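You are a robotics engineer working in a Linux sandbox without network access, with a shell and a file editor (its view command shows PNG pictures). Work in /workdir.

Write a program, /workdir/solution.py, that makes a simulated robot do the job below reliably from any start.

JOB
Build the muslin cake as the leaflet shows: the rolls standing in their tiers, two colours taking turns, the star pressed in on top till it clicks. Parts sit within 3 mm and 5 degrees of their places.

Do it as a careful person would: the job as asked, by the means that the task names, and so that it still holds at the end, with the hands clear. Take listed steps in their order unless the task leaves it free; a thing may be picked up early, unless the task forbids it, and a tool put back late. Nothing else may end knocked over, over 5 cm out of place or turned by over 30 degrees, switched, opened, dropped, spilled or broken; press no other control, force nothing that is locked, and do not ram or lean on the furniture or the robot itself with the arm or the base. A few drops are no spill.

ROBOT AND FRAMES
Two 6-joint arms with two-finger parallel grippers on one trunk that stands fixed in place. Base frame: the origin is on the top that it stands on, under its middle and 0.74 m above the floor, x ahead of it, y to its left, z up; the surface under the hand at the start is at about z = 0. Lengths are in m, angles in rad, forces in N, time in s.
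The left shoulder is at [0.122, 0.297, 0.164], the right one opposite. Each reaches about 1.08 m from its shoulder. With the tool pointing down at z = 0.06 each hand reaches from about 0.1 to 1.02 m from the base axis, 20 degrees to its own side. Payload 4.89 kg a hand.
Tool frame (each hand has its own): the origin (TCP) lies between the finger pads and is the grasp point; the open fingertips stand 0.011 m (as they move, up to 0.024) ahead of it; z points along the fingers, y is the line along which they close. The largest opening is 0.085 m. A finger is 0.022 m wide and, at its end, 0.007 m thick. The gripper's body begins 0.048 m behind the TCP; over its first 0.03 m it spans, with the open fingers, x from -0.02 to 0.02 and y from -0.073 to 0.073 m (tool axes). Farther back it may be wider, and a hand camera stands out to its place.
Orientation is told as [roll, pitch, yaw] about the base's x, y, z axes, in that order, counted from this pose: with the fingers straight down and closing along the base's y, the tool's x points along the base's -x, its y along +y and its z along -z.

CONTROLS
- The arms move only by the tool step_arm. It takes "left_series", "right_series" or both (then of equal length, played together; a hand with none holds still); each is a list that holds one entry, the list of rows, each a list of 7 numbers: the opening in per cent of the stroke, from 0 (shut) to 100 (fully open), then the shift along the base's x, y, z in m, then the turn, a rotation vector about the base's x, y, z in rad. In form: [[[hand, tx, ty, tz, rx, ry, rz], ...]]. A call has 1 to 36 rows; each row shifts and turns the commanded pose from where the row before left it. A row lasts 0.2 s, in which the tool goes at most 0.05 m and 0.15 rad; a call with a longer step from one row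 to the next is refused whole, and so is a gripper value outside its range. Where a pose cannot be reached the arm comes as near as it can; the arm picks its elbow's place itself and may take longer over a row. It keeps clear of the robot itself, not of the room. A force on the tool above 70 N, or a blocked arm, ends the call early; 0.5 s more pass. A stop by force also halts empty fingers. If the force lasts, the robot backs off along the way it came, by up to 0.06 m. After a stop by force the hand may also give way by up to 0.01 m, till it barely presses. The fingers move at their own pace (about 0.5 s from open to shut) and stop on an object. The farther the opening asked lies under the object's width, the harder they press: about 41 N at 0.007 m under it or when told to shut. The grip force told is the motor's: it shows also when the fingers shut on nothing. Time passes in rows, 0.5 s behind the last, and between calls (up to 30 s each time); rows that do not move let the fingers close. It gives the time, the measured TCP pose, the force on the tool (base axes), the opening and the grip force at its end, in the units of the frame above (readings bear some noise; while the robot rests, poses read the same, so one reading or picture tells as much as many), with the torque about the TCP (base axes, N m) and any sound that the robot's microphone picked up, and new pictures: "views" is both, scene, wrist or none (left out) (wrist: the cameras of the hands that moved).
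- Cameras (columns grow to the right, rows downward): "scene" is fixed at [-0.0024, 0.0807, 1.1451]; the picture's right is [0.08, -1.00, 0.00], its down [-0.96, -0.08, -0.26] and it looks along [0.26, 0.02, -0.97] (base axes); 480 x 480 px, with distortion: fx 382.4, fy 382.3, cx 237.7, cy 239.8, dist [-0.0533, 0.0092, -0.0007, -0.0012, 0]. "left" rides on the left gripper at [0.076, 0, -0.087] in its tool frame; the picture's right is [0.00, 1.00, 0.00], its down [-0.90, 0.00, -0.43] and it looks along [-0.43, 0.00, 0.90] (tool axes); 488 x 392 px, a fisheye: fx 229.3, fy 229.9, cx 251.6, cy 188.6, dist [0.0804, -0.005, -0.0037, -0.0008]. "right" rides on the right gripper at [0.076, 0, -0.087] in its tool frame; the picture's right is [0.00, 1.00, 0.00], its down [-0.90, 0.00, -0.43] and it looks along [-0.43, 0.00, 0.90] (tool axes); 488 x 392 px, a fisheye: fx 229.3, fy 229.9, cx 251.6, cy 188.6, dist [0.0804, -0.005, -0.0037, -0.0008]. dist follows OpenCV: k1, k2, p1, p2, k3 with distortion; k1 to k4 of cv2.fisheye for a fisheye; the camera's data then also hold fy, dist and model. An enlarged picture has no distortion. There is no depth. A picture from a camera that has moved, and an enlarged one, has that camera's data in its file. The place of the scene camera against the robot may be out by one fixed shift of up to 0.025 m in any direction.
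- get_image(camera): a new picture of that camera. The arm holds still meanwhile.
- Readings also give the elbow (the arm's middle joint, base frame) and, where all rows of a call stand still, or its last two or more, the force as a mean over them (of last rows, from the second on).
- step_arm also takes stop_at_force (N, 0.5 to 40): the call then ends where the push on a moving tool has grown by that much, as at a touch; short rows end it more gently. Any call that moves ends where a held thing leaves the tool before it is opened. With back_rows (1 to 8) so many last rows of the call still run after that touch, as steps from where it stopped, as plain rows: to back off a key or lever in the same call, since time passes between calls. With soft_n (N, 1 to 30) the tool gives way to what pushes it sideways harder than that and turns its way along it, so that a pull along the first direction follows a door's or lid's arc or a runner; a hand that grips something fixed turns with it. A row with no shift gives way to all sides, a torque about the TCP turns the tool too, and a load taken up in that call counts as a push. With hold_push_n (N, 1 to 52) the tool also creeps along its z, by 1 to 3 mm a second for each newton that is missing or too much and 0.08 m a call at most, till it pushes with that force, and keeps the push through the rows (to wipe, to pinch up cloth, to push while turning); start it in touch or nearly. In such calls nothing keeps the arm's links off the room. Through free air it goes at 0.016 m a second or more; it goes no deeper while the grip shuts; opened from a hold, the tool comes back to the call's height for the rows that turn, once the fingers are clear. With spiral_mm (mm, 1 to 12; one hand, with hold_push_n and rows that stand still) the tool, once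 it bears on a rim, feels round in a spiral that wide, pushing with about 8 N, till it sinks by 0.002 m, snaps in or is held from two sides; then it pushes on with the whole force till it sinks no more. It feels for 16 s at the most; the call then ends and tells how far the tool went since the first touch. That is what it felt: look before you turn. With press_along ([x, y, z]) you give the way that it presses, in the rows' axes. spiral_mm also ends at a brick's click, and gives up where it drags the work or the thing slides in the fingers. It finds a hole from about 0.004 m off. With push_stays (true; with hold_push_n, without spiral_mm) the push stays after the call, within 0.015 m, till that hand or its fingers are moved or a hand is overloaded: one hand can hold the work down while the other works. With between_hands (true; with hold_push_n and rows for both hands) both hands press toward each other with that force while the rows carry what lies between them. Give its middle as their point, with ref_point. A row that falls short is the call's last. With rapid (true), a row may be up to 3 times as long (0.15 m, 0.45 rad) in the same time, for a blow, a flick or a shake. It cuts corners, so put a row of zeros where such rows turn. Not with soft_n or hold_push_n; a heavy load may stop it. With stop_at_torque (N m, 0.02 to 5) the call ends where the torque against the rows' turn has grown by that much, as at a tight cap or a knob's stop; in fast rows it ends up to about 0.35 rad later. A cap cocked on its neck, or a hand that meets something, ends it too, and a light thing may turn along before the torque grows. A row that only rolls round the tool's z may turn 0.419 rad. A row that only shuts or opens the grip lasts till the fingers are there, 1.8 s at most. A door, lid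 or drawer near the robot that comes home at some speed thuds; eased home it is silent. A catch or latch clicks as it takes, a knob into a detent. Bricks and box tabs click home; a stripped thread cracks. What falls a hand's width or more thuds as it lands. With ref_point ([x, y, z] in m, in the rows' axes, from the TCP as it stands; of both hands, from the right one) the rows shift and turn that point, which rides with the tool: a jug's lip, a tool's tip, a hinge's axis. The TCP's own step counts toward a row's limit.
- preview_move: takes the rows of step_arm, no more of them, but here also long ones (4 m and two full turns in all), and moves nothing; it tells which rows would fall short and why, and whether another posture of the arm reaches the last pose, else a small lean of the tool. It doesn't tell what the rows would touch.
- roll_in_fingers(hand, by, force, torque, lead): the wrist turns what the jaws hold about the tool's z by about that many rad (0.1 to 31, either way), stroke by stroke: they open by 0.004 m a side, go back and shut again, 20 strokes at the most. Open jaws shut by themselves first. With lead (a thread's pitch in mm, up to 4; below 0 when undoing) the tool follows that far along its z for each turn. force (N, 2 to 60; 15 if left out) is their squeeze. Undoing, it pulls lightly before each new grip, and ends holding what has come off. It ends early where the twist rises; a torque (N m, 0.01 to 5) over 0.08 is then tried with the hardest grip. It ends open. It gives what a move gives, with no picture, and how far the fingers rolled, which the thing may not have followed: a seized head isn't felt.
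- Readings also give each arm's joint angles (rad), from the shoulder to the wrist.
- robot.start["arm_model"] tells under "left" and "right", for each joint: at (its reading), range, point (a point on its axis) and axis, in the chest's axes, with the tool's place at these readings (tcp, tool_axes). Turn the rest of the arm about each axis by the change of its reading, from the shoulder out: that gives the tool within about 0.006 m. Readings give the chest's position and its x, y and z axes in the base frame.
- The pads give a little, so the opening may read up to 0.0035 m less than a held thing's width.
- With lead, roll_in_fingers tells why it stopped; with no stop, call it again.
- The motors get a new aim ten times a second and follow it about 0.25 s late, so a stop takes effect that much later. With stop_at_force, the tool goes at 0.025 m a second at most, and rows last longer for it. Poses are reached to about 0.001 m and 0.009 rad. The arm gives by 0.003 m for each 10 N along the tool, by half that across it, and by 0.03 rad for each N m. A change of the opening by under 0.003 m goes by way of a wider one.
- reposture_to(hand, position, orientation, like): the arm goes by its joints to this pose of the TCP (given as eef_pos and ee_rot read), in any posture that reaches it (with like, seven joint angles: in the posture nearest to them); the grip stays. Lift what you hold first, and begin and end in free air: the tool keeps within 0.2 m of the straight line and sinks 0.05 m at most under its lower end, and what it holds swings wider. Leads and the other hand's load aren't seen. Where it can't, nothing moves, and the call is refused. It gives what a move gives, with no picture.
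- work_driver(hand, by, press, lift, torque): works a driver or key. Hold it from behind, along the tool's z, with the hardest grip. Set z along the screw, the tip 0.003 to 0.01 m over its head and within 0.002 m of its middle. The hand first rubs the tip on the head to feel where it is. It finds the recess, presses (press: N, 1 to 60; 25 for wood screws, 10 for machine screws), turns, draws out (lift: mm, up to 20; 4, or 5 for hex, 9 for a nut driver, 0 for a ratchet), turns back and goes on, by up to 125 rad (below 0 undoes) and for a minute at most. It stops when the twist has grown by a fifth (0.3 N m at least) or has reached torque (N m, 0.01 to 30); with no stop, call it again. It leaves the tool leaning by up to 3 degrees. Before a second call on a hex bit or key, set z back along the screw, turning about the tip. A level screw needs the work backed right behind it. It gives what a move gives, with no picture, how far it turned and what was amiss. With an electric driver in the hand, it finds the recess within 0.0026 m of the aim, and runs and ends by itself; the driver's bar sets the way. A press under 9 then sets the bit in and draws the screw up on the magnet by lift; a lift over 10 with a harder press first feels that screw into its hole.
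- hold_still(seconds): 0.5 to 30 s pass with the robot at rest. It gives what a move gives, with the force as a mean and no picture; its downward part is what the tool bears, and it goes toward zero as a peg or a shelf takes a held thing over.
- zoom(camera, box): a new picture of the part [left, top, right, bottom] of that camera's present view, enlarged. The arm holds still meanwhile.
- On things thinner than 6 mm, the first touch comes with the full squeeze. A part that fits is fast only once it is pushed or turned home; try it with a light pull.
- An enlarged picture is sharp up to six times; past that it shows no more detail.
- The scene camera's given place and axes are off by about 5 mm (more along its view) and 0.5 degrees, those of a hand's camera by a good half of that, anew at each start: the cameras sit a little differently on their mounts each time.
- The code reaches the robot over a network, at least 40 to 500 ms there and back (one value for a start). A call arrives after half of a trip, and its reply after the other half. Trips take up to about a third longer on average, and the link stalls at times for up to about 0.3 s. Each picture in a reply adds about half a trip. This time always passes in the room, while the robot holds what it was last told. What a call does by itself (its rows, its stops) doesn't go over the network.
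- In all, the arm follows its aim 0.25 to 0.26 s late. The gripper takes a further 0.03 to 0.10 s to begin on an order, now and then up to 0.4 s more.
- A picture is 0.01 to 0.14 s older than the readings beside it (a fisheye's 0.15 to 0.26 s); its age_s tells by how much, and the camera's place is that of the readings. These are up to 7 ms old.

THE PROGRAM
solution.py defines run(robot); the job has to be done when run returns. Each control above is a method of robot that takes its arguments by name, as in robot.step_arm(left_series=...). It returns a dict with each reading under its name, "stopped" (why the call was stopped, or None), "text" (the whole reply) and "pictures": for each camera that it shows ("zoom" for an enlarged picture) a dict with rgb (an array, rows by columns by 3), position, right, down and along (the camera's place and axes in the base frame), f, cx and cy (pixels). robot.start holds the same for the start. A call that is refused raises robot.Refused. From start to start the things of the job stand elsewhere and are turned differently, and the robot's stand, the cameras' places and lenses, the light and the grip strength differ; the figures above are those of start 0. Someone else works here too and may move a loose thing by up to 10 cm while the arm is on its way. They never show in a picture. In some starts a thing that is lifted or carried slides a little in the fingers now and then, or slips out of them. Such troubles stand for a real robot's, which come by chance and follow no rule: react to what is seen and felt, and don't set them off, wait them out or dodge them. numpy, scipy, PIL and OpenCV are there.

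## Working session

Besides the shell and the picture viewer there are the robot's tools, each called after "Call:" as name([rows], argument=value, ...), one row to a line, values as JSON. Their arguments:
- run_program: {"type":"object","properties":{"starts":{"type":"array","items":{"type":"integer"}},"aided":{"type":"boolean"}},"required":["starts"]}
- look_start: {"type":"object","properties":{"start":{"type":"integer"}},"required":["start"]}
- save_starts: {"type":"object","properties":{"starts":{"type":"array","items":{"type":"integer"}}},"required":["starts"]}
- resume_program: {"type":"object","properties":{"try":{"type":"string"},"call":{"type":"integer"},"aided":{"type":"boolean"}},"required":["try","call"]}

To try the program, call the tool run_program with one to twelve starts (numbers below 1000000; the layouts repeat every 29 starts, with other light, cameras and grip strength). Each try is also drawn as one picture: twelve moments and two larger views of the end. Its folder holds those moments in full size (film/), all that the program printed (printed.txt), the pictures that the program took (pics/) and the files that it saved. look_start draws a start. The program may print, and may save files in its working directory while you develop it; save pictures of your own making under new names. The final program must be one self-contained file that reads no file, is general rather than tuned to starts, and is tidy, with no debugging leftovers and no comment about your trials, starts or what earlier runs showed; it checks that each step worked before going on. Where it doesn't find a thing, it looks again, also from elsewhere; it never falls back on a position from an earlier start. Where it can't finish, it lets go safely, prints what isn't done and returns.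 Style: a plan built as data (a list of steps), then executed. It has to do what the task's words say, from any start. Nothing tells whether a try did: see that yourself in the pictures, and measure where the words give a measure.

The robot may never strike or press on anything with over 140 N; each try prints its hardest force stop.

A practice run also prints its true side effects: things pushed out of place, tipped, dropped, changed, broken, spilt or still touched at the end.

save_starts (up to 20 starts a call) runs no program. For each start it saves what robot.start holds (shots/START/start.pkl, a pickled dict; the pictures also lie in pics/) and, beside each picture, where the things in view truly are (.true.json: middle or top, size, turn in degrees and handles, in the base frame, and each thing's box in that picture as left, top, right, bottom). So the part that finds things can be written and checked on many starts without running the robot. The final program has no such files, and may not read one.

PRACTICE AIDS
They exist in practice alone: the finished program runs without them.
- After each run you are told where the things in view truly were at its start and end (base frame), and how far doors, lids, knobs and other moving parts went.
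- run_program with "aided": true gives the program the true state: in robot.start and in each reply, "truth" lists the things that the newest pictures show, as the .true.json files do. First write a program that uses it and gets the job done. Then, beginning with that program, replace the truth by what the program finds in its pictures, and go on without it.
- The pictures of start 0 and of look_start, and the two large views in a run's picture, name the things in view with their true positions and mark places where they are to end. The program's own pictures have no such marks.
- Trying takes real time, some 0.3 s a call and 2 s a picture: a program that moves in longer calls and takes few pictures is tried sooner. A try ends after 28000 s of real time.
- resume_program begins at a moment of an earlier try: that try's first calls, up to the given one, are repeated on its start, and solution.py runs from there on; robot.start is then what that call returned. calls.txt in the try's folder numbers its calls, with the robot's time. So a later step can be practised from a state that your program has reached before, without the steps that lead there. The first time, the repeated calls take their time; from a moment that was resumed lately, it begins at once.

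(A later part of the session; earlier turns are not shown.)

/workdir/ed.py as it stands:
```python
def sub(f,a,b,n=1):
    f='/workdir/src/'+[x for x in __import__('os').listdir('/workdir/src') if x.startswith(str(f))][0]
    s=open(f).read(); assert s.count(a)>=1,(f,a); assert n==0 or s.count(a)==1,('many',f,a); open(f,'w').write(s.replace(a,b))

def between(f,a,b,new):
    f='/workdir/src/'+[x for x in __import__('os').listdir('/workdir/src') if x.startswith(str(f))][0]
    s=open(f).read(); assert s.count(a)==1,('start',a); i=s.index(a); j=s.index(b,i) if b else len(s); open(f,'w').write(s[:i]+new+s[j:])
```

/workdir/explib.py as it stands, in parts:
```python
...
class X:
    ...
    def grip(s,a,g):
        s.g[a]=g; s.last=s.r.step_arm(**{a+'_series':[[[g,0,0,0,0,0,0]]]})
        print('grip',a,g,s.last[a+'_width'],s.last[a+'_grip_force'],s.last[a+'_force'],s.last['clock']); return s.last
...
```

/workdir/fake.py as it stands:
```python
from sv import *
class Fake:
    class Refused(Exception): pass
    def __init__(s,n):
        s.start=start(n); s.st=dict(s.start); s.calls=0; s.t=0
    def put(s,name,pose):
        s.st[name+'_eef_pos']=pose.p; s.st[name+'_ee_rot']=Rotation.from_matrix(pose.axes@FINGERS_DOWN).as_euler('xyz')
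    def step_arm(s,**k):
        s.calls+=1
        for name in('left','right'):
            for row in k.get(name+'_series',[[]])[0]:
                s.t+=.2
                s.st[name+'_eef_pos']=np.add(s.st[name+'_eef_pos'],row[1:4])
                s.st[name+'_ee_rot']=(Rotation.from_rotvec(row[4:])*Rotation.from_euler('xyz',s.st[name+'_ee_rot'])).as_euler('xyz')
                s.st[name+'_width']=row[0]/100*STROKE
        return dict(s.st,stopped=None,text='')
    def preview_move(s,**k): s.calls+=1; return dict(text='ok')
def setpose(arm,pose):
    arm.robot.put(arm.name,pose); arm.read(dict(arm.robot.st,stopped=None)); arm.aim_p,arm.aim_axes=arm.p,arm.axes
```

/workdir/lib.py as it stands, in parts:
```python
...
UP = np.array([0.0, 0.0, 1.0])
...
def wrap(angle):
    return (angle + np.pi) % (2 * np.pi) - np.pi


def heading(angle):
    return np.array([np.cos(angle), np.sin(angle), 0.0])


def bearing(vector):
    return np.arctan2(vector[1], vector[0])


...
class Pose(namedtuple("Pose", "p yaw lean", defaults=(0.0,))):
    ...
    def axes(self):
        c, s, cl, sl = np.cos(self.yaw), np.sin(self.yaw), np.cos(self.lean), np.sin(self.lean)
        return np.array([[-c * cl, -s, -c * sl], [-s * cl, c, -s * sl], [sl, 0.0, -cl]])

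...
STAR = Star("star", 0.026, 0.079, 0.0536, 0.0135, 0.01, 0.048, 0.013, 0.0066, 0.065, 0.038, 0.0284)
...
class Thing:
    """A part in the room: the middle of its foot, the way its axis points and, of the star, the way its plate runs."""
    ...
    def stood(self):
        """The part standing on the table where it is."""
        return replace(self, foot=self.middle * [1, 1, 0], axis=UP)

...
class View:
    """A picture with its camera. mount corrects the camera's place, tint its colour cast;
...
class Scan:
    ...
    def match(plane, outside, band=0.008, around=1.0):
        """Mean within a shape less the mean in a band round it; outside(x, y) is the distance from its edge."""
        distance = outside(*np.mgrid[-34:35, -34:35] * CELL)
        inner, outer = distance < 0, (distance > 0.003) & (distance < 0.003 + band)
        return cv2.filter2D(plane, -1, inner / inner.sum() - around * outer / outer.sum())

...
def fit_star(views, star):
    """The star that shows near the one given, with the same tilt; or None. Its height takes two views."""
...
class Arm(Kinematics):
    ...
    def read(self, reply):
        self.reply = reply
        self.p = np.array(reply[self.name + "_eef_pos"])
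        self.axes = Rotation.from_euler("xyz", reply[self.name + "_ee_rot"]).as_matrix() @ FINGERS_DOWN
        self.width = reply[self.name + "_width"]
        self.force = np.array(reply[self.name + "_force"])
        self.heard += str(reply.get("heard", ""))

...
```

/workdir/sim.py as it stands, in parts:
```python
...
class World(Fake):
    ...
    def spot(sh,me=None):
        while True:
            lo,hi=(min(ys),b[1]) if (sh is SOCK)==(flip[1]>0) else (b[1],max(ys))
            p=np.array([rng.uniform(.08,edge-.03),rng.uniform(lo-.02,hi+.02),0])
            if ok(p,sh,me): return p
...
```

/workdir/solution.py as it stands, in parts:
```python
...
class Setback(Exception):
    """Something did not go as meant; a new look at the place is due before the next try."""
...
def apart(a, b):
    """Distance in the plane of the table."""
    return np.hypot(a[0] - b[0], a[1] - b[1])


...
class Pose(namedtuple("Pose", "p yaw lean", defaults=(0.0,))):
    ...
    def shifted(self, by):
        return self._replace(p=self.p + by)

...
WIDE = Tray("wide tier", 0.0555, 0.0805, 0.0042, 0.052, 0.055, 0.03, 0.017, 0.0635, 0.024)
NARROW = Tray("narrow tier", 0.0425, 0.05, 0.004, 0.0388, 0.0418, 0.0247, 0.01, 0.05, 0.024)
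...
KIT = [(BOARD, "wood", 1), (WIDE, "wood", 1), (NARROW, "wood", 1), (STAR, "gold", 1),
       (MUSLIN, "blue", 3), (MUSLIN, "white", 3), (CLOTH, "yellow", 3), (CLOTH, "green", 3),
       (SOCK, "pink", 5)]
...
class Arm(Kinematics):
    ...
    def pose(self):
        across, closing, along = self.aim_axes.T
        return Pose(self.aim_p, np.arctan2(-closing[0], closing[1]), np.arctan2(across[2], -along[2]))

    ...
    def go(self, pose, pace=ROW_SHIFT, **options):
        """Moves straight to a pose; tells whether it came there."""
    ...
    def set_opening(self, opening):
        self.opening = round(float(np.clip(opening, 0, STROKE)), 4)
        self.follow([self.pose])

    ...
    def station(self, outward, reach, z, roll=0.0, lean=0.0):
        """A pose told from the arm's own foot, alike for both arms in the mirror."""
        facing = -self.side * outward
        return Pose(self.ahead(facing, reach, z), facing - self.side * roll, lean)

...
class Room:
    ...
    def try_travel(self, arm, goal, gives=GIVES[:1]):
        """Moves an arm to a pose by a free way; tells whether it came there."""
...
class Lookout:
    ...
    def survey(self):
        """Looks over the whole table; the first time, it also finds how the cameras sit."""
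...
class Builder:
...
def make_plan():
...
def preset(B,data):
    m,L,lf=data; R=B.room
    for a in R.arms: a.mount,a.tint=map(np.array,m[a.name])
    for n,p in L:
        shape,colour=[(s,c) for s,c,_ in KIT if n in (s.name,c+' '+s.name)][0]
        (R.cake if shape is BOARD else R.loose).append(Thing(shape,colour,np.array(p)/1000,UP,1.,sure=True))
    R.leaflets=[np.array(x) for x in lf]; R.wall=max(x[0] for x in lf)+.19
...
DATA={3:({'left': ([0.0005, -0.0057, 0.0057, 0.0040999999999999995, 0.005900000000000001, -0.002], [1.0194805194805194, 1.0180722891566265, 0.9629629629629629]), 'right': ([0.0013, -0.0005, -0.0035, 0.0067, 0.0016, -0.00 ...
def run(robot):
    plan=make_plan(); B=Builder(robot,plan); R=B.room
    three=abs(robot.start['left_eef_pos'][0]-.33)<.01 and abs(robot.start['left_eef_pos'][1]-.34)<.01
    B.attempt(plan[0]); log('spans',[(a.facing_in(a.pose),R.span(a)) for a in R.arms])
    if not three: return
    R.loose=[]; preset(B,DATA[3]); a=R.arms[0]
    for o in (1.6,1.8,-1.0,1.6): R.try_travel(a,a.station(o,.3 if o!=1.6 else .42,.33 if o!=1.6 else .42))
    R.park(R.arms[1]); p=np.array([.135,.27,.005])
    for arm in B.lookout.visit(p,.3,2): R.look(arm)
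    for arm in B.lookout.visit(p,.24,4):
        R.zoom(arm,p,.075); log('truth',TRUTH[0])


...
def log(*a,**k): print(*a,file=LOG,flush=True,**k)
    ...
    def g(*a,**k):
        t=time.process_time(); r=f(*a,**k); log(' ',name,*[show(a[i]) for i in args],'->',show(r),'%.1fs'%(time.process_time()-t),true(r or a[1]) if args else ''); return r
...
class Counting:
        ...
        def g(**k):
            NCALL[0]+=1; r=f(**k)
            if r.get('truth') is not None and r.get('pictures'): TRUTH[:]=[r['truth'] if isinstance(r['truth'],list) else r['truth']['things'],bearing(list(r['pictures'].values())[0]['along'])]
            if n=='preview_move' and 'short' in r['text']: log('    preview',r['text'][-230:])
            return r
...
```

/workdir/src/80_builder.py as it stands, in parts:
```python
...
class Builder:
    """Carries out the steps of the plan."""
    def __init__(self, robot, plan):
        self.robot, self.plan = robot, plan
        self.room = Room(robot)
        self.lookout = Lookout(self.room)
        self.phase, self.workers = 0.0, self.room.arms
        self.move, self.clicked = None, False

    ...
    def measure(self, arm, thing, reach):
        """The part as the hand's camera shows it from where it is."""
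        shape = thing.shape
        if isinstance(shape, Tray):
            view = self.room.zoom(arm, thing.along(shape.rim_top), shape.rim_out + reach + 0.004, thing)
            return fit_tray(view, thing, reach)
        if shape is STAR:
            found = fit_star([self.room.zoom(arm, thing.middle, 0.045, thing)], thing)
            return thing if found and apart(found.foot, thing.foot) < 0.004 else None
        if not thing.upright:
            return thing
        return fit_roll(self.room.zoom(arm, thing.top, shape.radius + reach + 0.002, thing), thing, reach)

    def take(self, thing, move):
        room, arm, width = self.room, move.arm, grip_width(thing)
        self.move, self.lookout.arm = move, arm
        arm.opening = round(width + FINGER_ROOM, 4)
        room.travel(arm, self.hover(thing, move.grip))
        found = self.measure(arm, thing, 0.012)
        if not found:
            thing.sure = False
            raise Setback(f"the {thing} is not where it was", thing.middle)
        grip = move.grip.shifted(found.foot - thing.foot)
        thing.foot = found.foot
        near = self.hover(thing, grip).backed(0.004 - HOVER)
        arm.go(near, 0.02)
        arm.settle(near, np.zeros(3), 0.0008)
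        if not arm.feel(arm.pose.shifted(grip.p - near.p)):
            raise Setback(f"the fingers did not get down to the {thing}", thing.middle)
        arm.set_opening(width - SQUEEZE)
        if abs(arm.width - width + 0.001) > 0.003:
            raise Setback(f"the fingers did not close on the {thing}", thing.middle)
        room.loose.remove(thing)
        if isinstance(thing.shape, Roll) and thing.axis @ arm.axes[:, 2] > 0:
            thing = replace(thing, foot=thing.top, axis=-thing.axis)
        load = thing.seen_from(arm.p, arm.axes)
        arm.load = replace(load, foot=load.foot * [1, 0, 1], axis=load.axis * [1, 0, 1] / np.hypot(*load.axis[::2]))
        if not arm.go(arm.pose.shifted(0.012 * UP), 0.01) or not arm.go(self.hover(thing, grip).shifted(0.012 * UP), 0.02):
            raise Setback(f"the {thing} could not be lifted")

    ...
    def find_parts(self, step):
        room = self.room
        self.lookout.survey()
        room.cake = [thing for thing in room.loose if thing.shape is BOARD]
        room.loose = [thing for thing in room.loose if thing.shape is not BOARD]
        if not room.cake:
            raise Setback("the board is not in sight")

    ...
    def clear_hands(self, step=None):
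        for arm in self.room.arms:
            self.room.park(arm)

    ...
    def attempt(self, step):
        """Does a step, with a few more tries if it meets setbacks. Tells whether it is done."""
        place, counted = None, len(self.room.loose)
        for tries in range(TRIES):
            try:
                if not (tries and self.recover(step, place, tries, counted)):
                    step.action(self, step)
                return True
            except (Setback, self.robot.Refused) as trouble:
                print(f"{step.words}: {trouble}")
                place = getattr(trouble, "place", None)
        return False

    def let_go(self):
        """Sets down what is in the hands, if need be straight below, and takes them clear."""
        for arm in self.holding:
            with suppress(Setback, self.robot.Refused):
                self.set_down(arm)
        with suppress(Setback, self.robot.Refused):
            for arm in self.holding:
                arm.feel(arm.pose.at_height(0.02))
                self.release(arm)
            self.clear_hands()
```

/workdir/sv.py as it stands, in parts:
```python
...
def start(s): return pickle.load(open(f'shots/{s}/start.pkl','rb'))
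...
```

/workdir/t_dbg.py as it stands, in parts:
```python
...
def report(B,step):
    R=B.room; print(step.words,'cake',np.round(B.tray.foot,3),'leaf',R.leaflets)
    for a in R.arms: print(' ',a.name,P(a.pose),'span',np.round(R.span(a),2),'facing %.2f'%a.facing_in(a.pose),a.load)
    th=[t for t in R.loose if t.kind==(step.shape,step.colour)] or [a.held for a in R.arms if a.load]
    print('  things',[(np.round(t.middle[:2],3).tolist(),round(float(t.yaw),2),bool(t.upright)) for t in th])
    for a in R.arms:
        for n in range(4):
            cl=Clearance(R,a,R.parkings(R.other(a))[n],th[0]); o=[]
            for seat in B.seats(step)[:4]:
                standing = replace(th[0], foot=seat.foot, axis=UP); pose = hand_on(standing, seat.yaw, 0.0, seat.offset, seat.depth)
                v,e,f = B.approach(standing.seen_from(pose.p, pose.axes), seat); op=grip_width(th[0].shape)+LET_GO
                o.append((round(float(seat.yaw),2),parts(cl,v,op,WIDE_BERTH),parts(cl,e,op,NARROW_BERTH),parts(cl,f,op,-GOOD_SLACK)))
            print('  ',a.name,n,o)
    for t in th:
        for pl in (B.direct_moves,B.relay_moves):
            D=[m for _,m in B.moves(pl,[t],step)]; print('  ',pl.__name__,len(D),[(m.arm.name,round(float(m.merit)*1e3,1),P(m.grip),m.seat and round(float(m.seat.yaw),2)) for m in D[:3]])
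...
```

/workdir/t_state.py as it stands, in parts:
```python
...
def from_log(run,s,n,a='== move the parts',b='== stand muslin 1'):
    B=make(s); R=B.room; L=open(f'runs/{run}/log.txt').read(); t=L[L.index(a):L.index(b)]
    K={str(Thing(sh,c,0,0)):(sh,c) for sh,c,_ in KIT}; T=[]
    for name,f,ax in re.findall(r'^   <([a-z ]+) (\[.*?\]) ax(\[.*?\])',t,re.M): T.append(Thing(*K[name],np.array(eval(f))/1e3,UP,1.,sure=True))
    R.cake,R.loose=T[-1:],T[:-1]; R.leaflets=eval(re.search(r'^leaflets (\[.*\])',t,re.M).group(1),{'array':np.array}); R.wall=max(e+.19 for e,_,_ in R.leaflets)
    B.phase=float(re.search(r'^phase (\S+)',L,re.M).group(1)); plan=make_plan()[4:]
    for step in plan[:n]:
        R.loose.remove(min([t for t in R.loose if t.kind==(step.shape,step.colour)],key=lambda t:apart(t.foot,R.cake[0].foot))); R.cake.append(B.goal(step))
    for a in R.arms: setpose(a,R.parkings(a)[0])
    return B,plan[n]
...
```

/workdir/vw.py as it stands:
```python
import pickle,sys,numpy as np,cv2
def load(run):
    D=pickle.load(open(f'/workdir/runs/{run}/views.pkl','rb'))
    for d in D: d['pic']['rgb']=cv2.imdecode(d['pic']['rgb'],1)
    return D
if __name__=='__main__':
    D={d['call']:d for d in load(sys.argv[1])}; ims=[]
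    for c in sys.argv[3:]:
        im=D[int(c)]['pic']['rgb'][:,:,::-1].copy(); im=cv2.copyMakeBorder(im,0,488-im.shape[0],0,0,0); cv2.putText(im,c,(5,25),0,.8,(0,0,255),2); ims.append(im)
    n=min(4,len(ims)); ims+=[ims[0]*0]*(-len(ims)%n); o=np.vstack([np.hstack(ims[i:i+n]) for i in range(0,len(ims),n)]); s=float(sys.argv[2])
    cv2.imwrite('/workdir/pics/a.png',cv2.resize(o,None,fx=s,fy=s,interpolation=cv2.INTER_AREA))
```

```bash
cd /workdir && for r in 016_start8 016_start16 016_start2 016_start0 017_start10 017_start5 017_start6 017_start7; do echo $r; grep -n "fit_star" -B2 runs/$r/log.txt | grep -v "mv " | cut -c1-190; sed -n '/== press the star/,$p' runs/$r/log.txt | grep -c "soft_n"; done
```

```text
016_start8
108-    pic 136 left zoom
109:  fit_star <star [312.5, 375.0, 0.0] ax[0.0, 0.0] s0.66> -> <star [312.1, 375.1, 0.5] ax[0.0, 0.0] s0.92> 0.6s T[98.1, 33.1, 2.0] cam[-97.9, -34.0] tilt 0 yaw -90.0 rolled muslin [0.044,
--
818-    pic 643 left zoom
819:  fit_star <star [312.1, 375.1, 0.5] ax[0.0, 0.0] s0.92> -> <star [309.9, 376.6, -5.1] ax[0.0, 0.0] s0.95> 0.3s T[35.9, 333.6, -27.6] cam[181.4, -282.2] tilt 0 yaw 131.0 rolled muslin [0
--
838-    pic 662 left zoom
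839:  fit_star <star [250.9, 5.5, 201.0] ax[0.0, 0.0] s0.00> -> <star [251.1, 6.8, 195.7] ax[0.0, 0.0] s0.95> 0.4s T[-0.9, 2.8, 46.2] cam[2.8, 1.0] tilt 0 yaw -90.0 narrow cake tier [0.084, 
2
016_start16
119-    pic 146 right zoom
120:  fit_star <star [435.0, 2.5, 0.0] ax[0.0, 0.0] s0.70> -> <star [436.0, 1.9, -0.2] ax[0.0, 0.0] s0.94> 0.7s T[57.0, 99.9, 10.3] cam[-56.8, -100.0] tilt 0 yaw -23.0 rolled face cloth [0.0
--
956-    pic 804 right zoom
957:  fit_star <star [436.0, 1.9, -0.2] ax[0.0, 0.0] s0.94> -> <star [435.0, 4.0, -5.0] ax[0.0, 0.0] s0.94> 0.4s T[225.0, 165.0, -27.5] cam[60.8, -272.3] tilt 0 yaw 80.0 rolled muslin [0.044
--
975-    pic 822 right zoom
976:  fit_star <star [175.6, -189.0, 201.0] ax[0.0, 0.0] s0.00> -> <star [174.5, -189.1, 196.0] ax[0.0, 0.0] s0.94> 0.3s T[-1.5, -0.1, 46.5] cam[1.5, -0.2] tilt 0 yaw -74.0 narrow cake tier 
2
016_start2
97-    pic 121 left zoom
98:  fit_star <star [197.5, 400.0, 0.0] ax[0.0, 0.0] s0.68> -> <star [197.7, 400.2, 0.4] ax[0.0, 0.0] s0.90> 0.6s T[-95.3, 44.2, 1.9] cam[104.7, 9.1] tilt 0 yaw -51.0 rolled muslin [0.044, 0
--
805-    pic 624 left zoom
806:  fit_star <star [197.7, 400.2, 0.4] ax[0.0, 0.0] s0.90> -> <star [197.3, 401.8, -4.6] ax[0.0, 0.0] s0.95> 0.3s T[-100.7, 392.8, -27.1] cam[397.9, 78.3] tilt 0 yaw -83.0 rolled muslin [0
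--
820-    pic 640 left zoom
821:  fit_star <star [300.0, 140.0, 0.0] ax[-0.0, 0.0] s0.90> -> <star [297.4, 139.3, -4.5] ax[-0.0, 0.0] s0.95> 0.4s T[-0.6, 130.3, -27.0] cam[-71.4, -108.9] tilt 0 yaw -83.0 rolled muslin 
--
839-    pic 658 left zoom
840:  fit_star <star [321.3, -29.6, 201.0] ax[0.0, 0.0] s0.00> -> <star [320.9, -31.5, 196.2] ax[0.0, 0.0] s0.94> 0.5s T[-0.1, -1.5, 46.7] cam[1.5, -0.1] tilt 0 yaw 4.0 narrow cake tier [0.0
2
016_start0
109-    pic 138 left zoom
110:  fit_star <star [265.0, 590.0, 0.0] ax[0.0, 0.0] s0.61> -> <star [264.5, 593.9, 0.9] ax[0.0, 0.0] s0.94> 0.7s T[-105.5, 40.9, 2.4] cam[105.7, -40.4] tilt 0 yaw 33.0 rolled muslin [0.044
--
850-    pic 685 left zoom
851:  fit_star <star [264.5, 593.9, 0.9] ax[0.0, 0.0] s0.94> -> <star [263.6, 594.8, -4.9] ax[0.0, 0.0] s0.94> 0.4s T[55.6, 461.8, -27.4] cam[336.8, -320.9] tilt 0 yaw 168.0 rolled muslin [0
--
870-    pic 704 left zoom
871:  fit_star <star [185.4, 95.6, 201.0] ax[0.0, 0.0] s0.00> -> <star [184.9, 97.4, 194.5] ax[0.0, 0.0] s0.93> 0.5s T[-1.1, 2.4, 45.0] cam[2.4, 1.2] tilt 0 yaw 51.0 narrow cake tier [0.084,
2
017_start10
105-    pic 132 left zoom
106:  fit_star <star [365.0, 450.0, 0.0] ax[0.0, 0.0] s0.67> -> <star [364.7, 449.9, -0.2] ax[0.0, 0.0] s0.91> 0.7s T[23.7, 147.9, 1.3] cam[-23.7, -147.9] tilt 0 yaw 178.0 rolled muslin [0.0
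--
873-    pic 701 left zoom
874:  fit_star <star [364.7, 449.9, -0.2] ax[0.0, 0.0] s0.91> -> <star [366.4, 450.8, -3.8] ax[0.0, 0.0] s0.96> 0.3s T[115.4, 336.8, -26.3] cam[275.1, 226.1] tilt 0 yaw 175.0 rolled muslin [
--
895-    pic 722 left zoom
896:  fit_star <star [229.3, 74.6, 201.0] ax[0.0, 0.0] s0.00> -> <star [229.3, 76.0, 195.6] ax[0.0, 0.0] s0.95> 0.3s T[0.3, 2.0, 46.1] cam[2.0, -0.4] tilt 0 yaw 138.0 narrow cake tier [0.084
2
017_start5
104-    pic 130 right zoom
105:  fit_star <star [310.0, 30.0, 0.0] ax[0.0, 0.0] s0.74> -> <star [311.4, 30.3, 0.1] ax[0.0, 0.0] s0.93> 0.7s T[24.4, -102.7, 1.6] cam[-24.5, 102.7] tilt 0 yaw 103.0 rolled muslin [0.044,
--
852-    pic 687 right zoom
853:  fit_star <star [311.4, 30.3, 0.1] ax[0.0, 0.0] s0.93> -> <star [312.2, 32.3, -4.1] ax[0.0, 0.0] s0.95> 0.3s T[116.2, 98.3, -26.6] cam[140.4, -58.9] tilt 0 yaw 100.0 rolled muslin [0.04
--
870-    pic 704 right zoom
871:  fit_star <star [174.0, -104.0, 201.0] ax[0.0, 0.0] s0.00> -> <star [174.5, -102.4, 196.0] ax[0.0, 0.0] s0.94> 0.3s T[0.5, 1.6, 46.5] cam[1.7, -0.4] tilt 0 yaw -92.0 narrow cake tier [0
2
017_start6
109-    pic 139 left zoom
110:  fit_star <star [360.0, 455.0, 0.0] ax[0.0, 0.0] s0.56> -> <star [360.2, 456.1, 0.3] ax[0.0, 0.0] s0.93> 0.9s T[91.2, 67.1, 1.8] cam[-91.1, -67.3] tilt 0 yaw -9.0 rolled muslin [0.044, 
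--
808-    pic 625 left zoom
809:  fit_star <star [360.2, 456.1, 0.3] ax[0.0, 0.0] s0.93> -> <star [359.7, 458.0, -4.3] ax[0.0, 0.0] s0.85> 0.3s T[10.7, 322.0, -26.8] cam[297.3, -124.2] tilt 0 yaw 38.0 rolled muslin [0.
--
829-    pic 645 left zoom
830:  fit_star <star [325.7, 96.8, 201.0] ax[0.0, 0.0] s0.00> -> <star [326.6, 98.7, 195.1] ax[0.0, 0.0] s0.94> 0.3s T[0.6, 1.7, 45.6] cam[1.7, -0.6] tilt 0 yaw 51.0 narrow cake tier [0.084,
2
017_start7
110-    pic 141 left zoom
111:  fit_star <star [515.0, 342.5, 0.0] ax[0.0, 0.0] s0.69> -> <star [515.9, 342.1, 0.9] ax[0.0, 0.0] s0.91> 0.7s T[33.9, 126.1, 0.4] cam[34.6, -125.9] tilt 0 yaw -100.0 wide cake tier [0.1
--
889-    pic 738 left zoom
890:  fit_star <star [515.9, 342.1, 0.9] ax[0.0, 0.0] s0.91> -> <star [516.9, 340.5, -4.6] ax[0.0, 0.0] s0.94> 0.3s T[228.9, 300.5, -27.1] cam[-156.8, 343.7] tilt 0 yaw -99.0 rolled muslin [
--
911-    pic 759 left zoom
912:  fit_star <star [265.7, 1.0, 201.0] ax[0.0, 0.0] s0.00> -> <star [266.0, -0.4, 196.4] ax[0.0, 0.0] s0.94> 0.3s T[1.0, -0.4, 46.9] cam[0.4, 1.0] tilt 0 yaw -76.0 narrow cake tier [0.084,
2
```

```bash
cd /workdir && cat > t_sts.py <<'E'
import vw,time,re,sys
from lib import *
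def V(d): return View(d['pic'],d['mount'],d['tint'],d['robot'])
for run in '016_start8 016_start16 016_start2 016_start0 017_start10 017_start5 017_start6 017_start7'.split():
    D={d['call']:d for d in vw.load(run)}; L=open(f'runs/{run}/log.txt').read().split('\n'); pics=[]; star=None
    for l in L:
        m=re.match(r'\s+pic (\d+)',l)
        if m: pics.append(int(m[1]))
        m=re.match(r'\s+fit_star <star (\[.*?\])',l)
        if m:
            p=np.array(eval(m[1]))/1e3
            if star is None:
                star=fit_star([V(D[c]) for c in pics[-2:]],Thing(STAR,'gold',p,UP)); print(run,'two',np.round(star.foot*1e3,1),round(np.degrees(bearing(star.side))%180,1),round(star.score,2))
            else:
                d=D[pics[-1]]; v=V(d); g=replace(star,foot=p*[1,1,p[2]>.1],side=d['axes'][:,0]); f=fit_star([v],g); a=bearing(v.axes[:,2]); e=f.foot-g.foot
                print('    one z',p[2],'cam',np.round([e@heading(a)*1e3,e@heading(a+np.pi/2)*1e3],1),'dyaw',round(np.degrees(wrap(2*(bearing(f.side)-bearing(g.side)))/2),1),round(f.score,2))
E
python3 t_sts.py; python3 vw.py 016_start0 0.7 137 138 685 704
```

```text
016_start8 two [312.1 375.1   0.5] 140.5 0.92
    one z 0.0005 cam [0.4 0.1] dyaw -1.3 0.93
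    one z 0.201 cam [-0.9 -0.1] dyaw 0.4 0.92
016_start16 two [ 4.359e+02  1.900e+00 -4.000e-01] 113.6 0.94
    one z -0.0002 cam [ 0.3 -0. ] dyaw -0.5 0.92
    one z 0.201 cam [-1.6 -0.2] dyaw -0.0 0.92
016_start2 two [1.976e+02 4.002e+02 4.000e-01] 93.2 0.9Traceback (most recent call last):
  File "/workdir/t_sts.py", line 15, in <module>
    d=D[pics[-1]]; v=V(d); g=replace(star,foot=p*[1,1,p[2]>.1],side=d['axes'][:,0]); f=fit_star([v],g); a=bearing(v.axes[:,2]); e=f.foot-g.foot
                                                                                                                                  ^^^^^^
AttributeError: 'NoneType' object has no attribute 'foot'
Traceback (most recent call last):
  File "/workdir/vw.py", line 9, in <module>
    im=D[int(c)]['pic']['rgb'][:,:,::-1].copy(); im=cv2.copyMakeBorder(im,0,488-im.shape[0],0,0,0); cv2.putText(im,c,(5,25),0,.8,(0,0,255),2); ims.append(im)
       ~^^^^^^^^
KeyError: 137
```

View /workdir/pics/a.png

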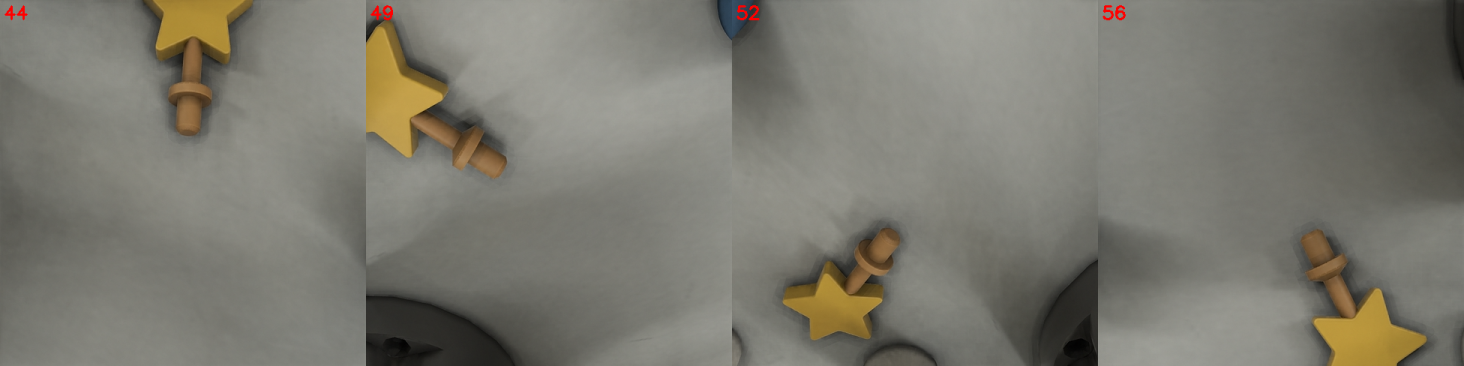

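```bash
cd /workdir && sed -i "s/side=d\['axes'\]\[:,0\]/side=np.cross(UP,d['axes'][:,1])/" t_sts.py && python3 t_sts.py
```

```text
016_start8 two [312.1 375.1   0.5] 140.5 0.92
    one z 0.0005 cam [0.3 0.2] dyaw -1.1 0.93
    one z 0.201 cam [-0.9 -0.1] dyaw 0.4 0.92
016_start16 two [ 4.359e+02  1.900e+00 -4.000e-01] 113.6 0.94
    one z -0.0002 cam [ 0.1 -0.1] dyaw -1.1 0.92
    one z 0.201 cam [-1.6 -0.2] dyaw -0.0 0.92
016_start2 two [1.976e+02 4.002e+02 4.000e-01] 93.2 0.9
    one z 0.0004 cam [0.6 0.4] dyaw -0.2 0.92
    one z 0.0 cam [ 0.9 -0.7] dyaw -0.1 0.93
    one z 0.201 cam [ 0.  -0.4] dyaw -0.3 0.92
016_start0 two [264.7 593.8   0.8] 126.4 0.94
    one z 0.0009 cam [-0.5  0.1] dyaw -0.2 0.92
    one z 0.201 cam [-1.1  0.4] dyaw 0.5 0.91
017_start10 two [3.644e+02 4.498e+02 1.000e-01] 31.9 0.91
    one z -0.0002 cam [ 0.7 -0.1] dyaw 1.0 0.93
    one z 0.201 cam [-0.6 -0. ] dyaw 0.3 0.92
017_start5 two [3.115e+02 3.030e+01 1.000e-01] 63.2 0.93
    one z 0.0001 cam [0.6 0. ] dyaw 0.7 0.93
    one z 0.201 cam [-0.3 -0.5] dyaw 0.1 0.92
017_start6 two [3.602e+02 4.562e+02 3.000e-01] 111.9 0.93
    one z 0.0003 cam [ 0.3 -0.1] dyaw 0.3 0.84
    one z 0.201 cam [-1.  -0.8] dyaw -0.5 0.91
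017_start7 two [515.8 342.1   1.1] 118.0 0.91
    one z 0.0009 cam [0.2 0.2] dyaw -1.0 0.92
    one z 0.201 cam [-0.3  0.3] dyaw 0.3 0.92
```

```bash
cd /workdir && cat > e1.py <<'E'
from ed import sub, between
sub(80,'''            return thing if found and apart(found.foot, thing.foot) < 0.004 else None
''','''            return found if found and abs(np.dot(found.side, thing.side)) > 0.99 else None
''')
sub(80,'''        grip = move.grip.shifted(found.foot - thing.foot)
        thing.foot = found.foot
''','''        shift = found.middle - thing.middle
        grip, thing.foot = move.grip.shifted(shift), thing.foot + shift
''')
sub(80,'''        self.lookout.survey()
        room.cake = [thing''','''        self.lookout.survey()
        if len(room.loose) < sum(count for *_, count in KIT):
            self.lookout.survey()
        room.cake = [thing''')
sub(80,'''            except (Setback, self.robot.Refused) as trouble:''','''            except self.troubles as trouble:''')
sub(80,'suppress(Setback, self.robot.Refused)','suppress(*self.troubles)',0)
sub(80,'''        self.robot, self.plan = robot, plan
''','''        self.plan, self.troubles = plan, (Setback, robot.Refused, ValueError)
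''')
E
python3 e1.py; grep -n "self.robot" src/80_builder.py; sed -i 's/round(float(t.yaw),2)/round(float(bearing(t.side)),2)/' t_dbg.py; cat sim.py
cat > x2.py <<'E'
def run(robot):
    plan=make_plan(); B=Builder(robot,plan); R=B.room
    key=min(KEYS,key=lambda k:np.linalg.norm(np.subtract(KEYS[k],robot.start['left_eef_pos'])))
    preset(B,DATA[key]); a=R.arms[0]
    if key==3:
        for o in (1.6,1.8,-1.0,1.6): R.try_travel(a,a.station(o,.3 if o!=1.6 else .42,.33 if o!=1.6 else .42))
    else:
        take=B.take; done=[]
        def dropping(thing,move):
            take(thing,move)
            if thing.shape is STAR and not done:
                done.append(1); arm=move.arm; arm.go(arm.pose.shifted(.05*UP)); o=arm.opening; lost=arm.held; arm.load=None
                arm.set_opening(.04); arm.set_opening(o); raise Setback('dropped on purpose',lost.foot)
        B.take=dropping
    B.clear_hands()
    for s in plan:
        if s.shape in (WIDE,NARROW,STAR): log('result',B.attempt(s))
    B.clear_hands()
E
python3 - <<'E'
import pickle
K={s:[round(float(v),3) for v in pickle.load(open(f'/workdir/shots/{s}/start.pkl','rb'))['left_eef_pos']] for s in (3,5,10)}
print(K); s=open('/workdir/x2.py').read(); open('/workdir/x2.py','w').write('KEYS='+repr(K)+'\n'+s)
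E
./mkx.sh x2.py 3:017_start3 5:017_start5 10:017_start10; python3 -c "import ast;ast.parse(open('/workdir/solution.py').read())"
```

```text
# plan-only simulator: perfect motion and sight
import sys,time,pickle
from fake import *
import lib
class World(Fake):
    def step_arm(s,**k):
        for name in('left','right'):
            for row in k.get(name+'_series',[[]])[0]:
                if np.linalg.norm(row[1:4])>.05 or np.linalg.norm(row[4:])>.15: print('   ROW TOO LONG',np.round(row,3))
        r=super().step_arm(**k)
        for a in s.B.room.arms:
            shapes=[a.load.shape] if a.load else [t.shape for t in s.B.room.loose if np.linalg.norm(t.along(grip_top(t.shape)-.012)-r[a.name+'_eef_pos'])<.035 or (not t.upright and np.linalg.norm(t.middle-r[a.name+'_eef_pos'])<.035)]
            if shapes: r[a.name+'_width']=max(r[a.name+'_width'],grip_width(shapes[0])-.0005)
        r['heard']='snap' if s.B.room.arms and any(a.load and a.load.shape is STAR and a.held.foot[2]<.215 for a in s.B.room.arms) else ''
        return r
Builder.measure=lambda self,arm,thing,reach: thing
Builder.sight_cake=lambda self,arm: None
Builder.check_grip=lambda self,arm: None
Builder.find_cake=lambda self: None
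Builder.let_go=lambda self: None
Lookout.look_round=lambda self,place: None
Lookout.survey=lambda self: None
SH={'cake board':BOARD,'rolled muslin':MUSLIN,'rolled face cloth':CLOTH,'rolled sock':SOCK,'wide cake tier':WIDE,'narrow cake tier':NARROW}
def layout(s,seed=0,lying=0):
    rng=np.random.default_rng(seed*100+s); T=[]
    shift=np.r_[rng.uniform(-.03,.03),rng.uniform(-.1,.1),0]*(seed>0); flip=np.array([1,-1 if seed%4==3 else 1,1])
    for x in truth(s):
        t=Thing(SH[x['name']],'wood',(np.array(x['centre'])*[1,1,0]+shift)*flip,UP,1.,sure=True)
        if x['tilt']>45: t.axis=heading(np.radians(x['yaw']-90)); t.foot=t.foot+t.shape.radius*UP-t.shape.height/2*t.axis
        T.append(t)
    b=T[0].foot; ys=[t.foot[1] for t in T]
    edge=max([t.foot[0]+t.shape.radius for t in T if abs(t.foot[1]-b[1])<.21]+[.47])+.02
    def ok(p,sh,me=None): return (all(apart(p,t.middle)>t.shape.radius+sh.radius+.025 for t in T if t is not me) and apart(p,(0,0))>.09
        and min(apart(p,(.06,.42)),apart(p,(.06,-.42)))>(.13 if sh is STAR else .11 if isinstance(sh,Roll) else .24))
    def spot(sh,me=None):
        while True:
            lo,hi=(min(ys),b[1]) if (sh is SOCK)==(flip[1]>0) else (b[1],max(ys))
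            p=np.array([rng.uniform(.08,edge-.03),rng.uniform(lo-.02,hi+.02),0])
            if ok(p,sh,me): return p
    for t in T[1:]:
        if seed and min(apart(t.middle,(.06,.42)),apart(t.middle,(.06,-.42)))<(.11 if isinstance(t.shape,Roll) else .24) or apart(t.middle,(0,0))<.08: t.foot=t.foot+(spot(t.shape,t)-t.middle)*[1,1,0]
    for shape,n in((MUSLIN,6),(CLOTH,6),(SOCK,5),(WIDE,1),(NARROW,1),(STAR,1)):
        while sum(t.shape is shape for t in T)<n: T.append(Thing(shape,'wood',spot(shape),UP,1.,rng.uniform(0,np.pi),True))
        cols=rng.permutation([c for sh,c,k in KIT if sh is shape for _ in range(k)])
        for t,c in zip([t for t in T if t.shape is shape],cols): t.colour=str(c)
    for t in rng.choice([t for t in T if isinstance(t.shape,Roll) and t.upright],lying,replace=False):
        m=t.foot; t.axis=heading(rng.uniform(0,6.28)); t.foot=m+t.shape.radius*UP-t.shape.height/2*t.axis
    return T,[np.array([edge,b[1],.3])]
def make(s,seed=0,lying=0):
    W=World(s); B=W.B=Builder(W,make_plan()); R=B.room; T,R.leaflets=layout(s,seed,lying); R.cake,R.loose=T[:1],T[1:]; R.wall=max(R.leaflets[0][0]+.19,.7)
    for a in R.arms: setpose(a,a.station(0.2,.35,.4))
    for a in R.arms: setpose(a,R.parkings(a)[0])
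    return B
def play(s,seed=0,lying=0):
    t0=time.process_time(); B=make(s,seed,lying); B.robot.relays=0; sd=B.set_down
    def counted(*a): B.robot.relays+=1; return sd(*a)
    B.set_down=counted; res='ok'
    lib.TRIES=3
    for i,step in enumerate(make_plan()[2:]):
        if not B.attempt(step):
            res='FAIL '+step.words; del B.set_down; B.robot.start=None; B.plan=None
            for a in B.room.arms: a.lens=None; a.reply={}
            B.robot.st.pop('pictures',None)
            pickle.dump((B,i+2),open(f'/tmp/fail_{s}_{seed}_{lying}.pkl','wb')); break
    print(s,seed,lying,'board',np.round(B.room.cake[0].foot[:2],2),res,"ph %.0f"%np.degrees(B.phase),"relays",B.robot.relays,'sim %.0f cpu %.0f'%(B.robot.t,time.process_time()-t0),flush=True)
def revive(name):
    B,i=pickle.load(open(f'/tmp/fail_{name}.pkl','rb')); K={s.name:s for s,_,_ in KIT}
    for t in B.room.loose+B.room.cake+[a.load for a in B.room.arms if a.load]: t.shape=K[t.shape.name]
    return B,make_plan()[i]
if __name__=='__main__':
    for a in sys.argv[1:]: play(*map(int,a.split(',')))
{3: [0.331, 0.34, 0.338], 5: [0.56, 0.041, 0.282], 10: [0.637, 0.342, 0.29]}
```

```bash
cd /workdir && python3 - <<'E'
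s=open('sim.py').read()
s=s.replace("shapes=[a.load.shape] if a.load else [t.shape for t in","shapes=[a.load.stood()] if a.load else [t for t in")
s=s.replace("T.append(Thing(shape,'wood',spot(shape),UP,1.,rng.uniform(0,np.pi),True))","T.append(Thing(shape,'wood',spot(shape),UP,1.,heading(rng.uniform(0,np.pi)),True))")
open('sim.py','w').write(s)
E
(nohup python3 sim.py 9,0,0 16,0,0 8,0,0 > /tmp/sim1.txt 2>&1 &) ; sleep 1; echo started
```

```text
started
```

Call:
run_program(starts=[3,5,10], aided=true)

```text
start 3: the program ran to its end; ended at 542 s after 295 calls; force stops 0; side effects: none; picture: runs/019_start3/film.png
truly, at the start (base frame, m): cake board middle [0.32, 0.07, 0.059], turned -90.0 degrees; rolled muslin middle [0.279, 0.523, 0.038], turned -73.0 degrees; rolled muslin middle [0.285, 0.294, 0.038], turned -43.0 degrees; rolled muslin middle [0.161, 0.163, 0.038], turned -178.0 degrees; rolled muslin middle [0.309, 0.43, 0.038], turned 55.0 degrees; rolled muslin middle [0.482, 0.198, 0.038], turned -34.0 degrees; rolled muslin middle [0.204, 0.367, 0.038], turned -174.0 degrees; wide cake tier middle [0.414, 0.313, 0.04], turned 178.0 degrees; rolled face cloth middle [0.349, 0.218, 0.029], turned 94.0 degrees; rolled face cloth middle [0.31, -0.14, 0.029], turned -18.0 degrees; rolled face cloth middle [0.386, -0.245, 0.029], turned -154.0 degrees; rolled face cloth middle [0.515, 0.08, 0.029], turned -116.0 degrees; rolled face cloth middle [0.481, -0.069, 0.029], turned 51.0 degrees; rolled face cloth middle [0.22, -0.078, 0.029], turned 56.0 degrees; narrow cake tier middle [0.191, -0.25, 0.025], turned -116.0 degrees; rolled sock middle [0.405, -0.317, 0.022], turned 35.0 degrees
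truly, at the end (base frame, m): cake board middle [0.32, 0.07, 0.059], turned -90.0 degrees; rolled muslin middle [0.285, 0.294, 0.038], turned -43.0 degrees; rolled muslin middle [0.161, 0.163, 0.038], turned -178.0 degrees; rolled muslin middle [0.309, 0.43, 0.038], turned 55.0 degrees; rolled muslin middle [0.482, 0.198, 0.038], turned -34.0 degrees; rolled muslin middle [0.42, 0.29, 0.038], turned -174.0 degrees; wide cake tier middle [0.32, 0.07, 0.141], turned 177.0 degrees; rolled face cloth middle [0.349, 0.218, 0.029], turned 94.0 degrees; rolled face cloth middle [0.31, -0.14, 0.029], turned -18.0 degrees; rolled face cloth middle [0.386, -0.245, 0.029], turned -154.0 degrees; rolled face cloth middle [0.515, 0.08, 0.029], turned -116.0 degrees; rolled face cloth middle [0.481, -0.069, 0.029], turned 51.0 degrees; rolled face cloth middle [0.22, -0.078, 0.029], turned 56.0 degrees; narrow cake tier middle [0.32, 0.07, 0.189], turned -117.0 degrees; rolled sock middle [0.405, -0.317, 0.022], turned 35.0 degrees; rolled sock middle [0.324, -0.265, 0.022], turned -179.0 degrees
press the star in: no gold star is in sight and reach
press the star in: the star slipped out of the fingers

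start 5: the program ran to its end; ended at 204 s after 129 calls; force stops 0; side effects: none; picture: runs/019_start5/film.png
truly, at the start (base frame, m): cake board middle [0.174, -0.105, 0.059], turned 92.0 degrees; rolled muslin middle [0.503, -0.035, 0.038], turned -39.0 degrees; rolled muslin middle [0.287, 0.133, 0.038], turned 103.0 degrees; rolled muslin middle [0.237, 0.217, 0.038], turned 175.0 degrees; rolled muslin middle [0.297, 0.397, 0.038], turned 2.0 degrees; rolled muslin middle [0.217, 0.36, 0.038], turned 119.0 degrees; rolled muslin middle [0.236, 0.285, 0.038], turned 168.0 degrees; wide cake tier middle [0.475, 0.209, 0.04], turned -90.0 degrees; rolled face cloth middle [0.149, 0.041, 0.029], turned 114.0 degrees; rolled face cloth middle [0.354, -0.26, 0.029], turned -125.0 degrees; rolled face cloth middle [0.242, -0.31, 0.029], turned -48.0 degrees; rolled face cloth middle [0.389, -0.053, 0.029], turned 144.0 degrees; rolled face cloth middle [0.405, -0.198, 0.029], turned -170.0 degrees; narrow cake tier middle [0.483, -0.237, 0.025], turned -92.0 degrees; rolled sock middle [0.306, -0.403, 0.022], turned 109.0 degrees; rolled sock middle [0.353, -0.403, 0.022], turned -98.0 degrees
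truly, at the end (base frame, m): cake board middle [0.174, -0.105, 0.059], turned 92.0 degrees; rolled muslin middle [0.503, -0.035, 0.038], turned -39.0 degrees; rolled muslin middle [0.287, 0.133, 0.038], turned 103.0 degrees; rolled muslin middle [0.237, 0.217, 0.038], turned 175.0 degrees; rolled muslin middle [0.297, 0.397, 0.038], turned 2.0 degrees; rolled muslin middle [0.217, 0.36, 0.038], turned 119.0 degrees; rolled muslin middle [0.236, 0.285, 0.038], turned 168.0 degrees; wide cake tier middle [0.173, -0.105, 0.141], turned -90.0 degrees; rolled face cloth middle [0.149, 0.041, 0.029], turned 114.0 degrees; rolled face cloth middle [0.354, -0.26, 0.029], turned -125.0 degrees; rolled face cloth middle [0.242, -0.31, 0.029], turned -48.0 degrees; rolled face cloth middle [0.389, -0.053, 0.029], turned 144.0 degrees; rolled face cloth middle [0.11, -0.276, 0.029], turned 108.0 degrees; rolled face cloth middle [0.405, -0.198, 0.029], turned -170.0 degrees; narrow cake tier middle [0.173, -0.104, 0.189], turned -92.0 degrees; rolled sock middle [0.306, -0.403, 0.022], turned 109.0 degrees
press the star in: the star is not where it was
press the star in: dropped on purpose

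start 10: the program ran to its end; ended at 742 s after 511 calls; force stops 0; side effects: cake star is still touched; picture: runs/019_start10/film.png
truly, at the start (base frame, m): cake board middle [0.229, 0.075, 0.059], turned -69.0 degrees; rolled muslin middle [0.173, 0.306, 0.038], turned 14.0 degrees; rolled muslin middle [0.469, 0.214, 0.038], turned 139.0 degrees; rolled muslin middle [0.445, 0.119, 0.038], turned 108.0 degrees; rolled muslin middle [0.341, 0.302, 0.038], turned 178.0 degrees; rolled muslin middle [0.637, 0.332, 0.038], turned 38.0 degrees; rolled muslin middle [0.167, 0.382, 0.038], turned 102.0 degrees; wide cake tier middle [0.466, 0.323, 0.04], turned -91.0 degrees; rolled face cloth middle [0.424, -0.132, 0.029], turned 9.0 degrees; rolled face cloth middle [0.293, -0.23, 0.029], turned 72.0 degrees; rolled face cloth middle [0.357, -0.348, 0.029], turned 117.0 degrees; rolled face cloth middle [0.26, -0.133, 0.029], turned -107.0 degrees; rolled face cloth middle [0.511, -0.165, 0.029], turned -163.0 degrees; narrow cake tier middle [0.474, -0.015, 0.025], turned 137.0 degrees; rolled sock middle [0.546, -0.334, 0.022], turned 175.0 degrees; rolled sock middle [0.362, -0.287, 0.022], turned 85.0 degrees
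truly, at the end (base frame, m): cake board middle [0.229, 0.075, 0.059], turned -69.0 degrees; rolled muslin middle [0.469, 0.214, 0.038], turned 139.0 degrees; rolled muslin middle [0.445, 0.119, 0.038], turned 108.0 degrees; rolled muslin middle [0.637, 0.332, 0.038], turned 38.0 degrees; rolled muslin middle [0.167, 0.382, 0.038], turned 102.0 degrees; wide cake tier middle [0.229, 0.075, 0.141], turned -91.0 degrees; rolled face cloth middle [0.424, -0.132, 0.029], turned 9.0 degrees; rolled face cloth middle [0.293, -0.23, 0.029], turned 72.0 degrees; rolled face cloth middle [0.357, -0.348, 0.029], turned 117.0 degrees; rolled face cloth middle [0.26, -0.133, 0.029], turned -107.0 degrees; rolled face cloth middle [0.511, -0.165, 0.029], turned -163.0 degrees; rolled face cloth middle [0.23, -0.24, 0.029], turned -3.0 degrees; narrow cake tier middle [0.23, 0.074, 0.189], turned 138.0 degrees; rolled sock middle [0.261, -0.293, 0.022], turned -132.0 degrees; rolled sock middle [0.546, -0.334, 0.022], turned 175.0 degrees; rolled sock middle [0.362, -0.287, 0.022], turned 85.0 degrees
press the star in: the star is not where it was
press the star in: dropped on purpose
press the star in: the star did not click
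press the star in: the star did not click
press the star in: the star did not click
press the star in: the star did not click
```

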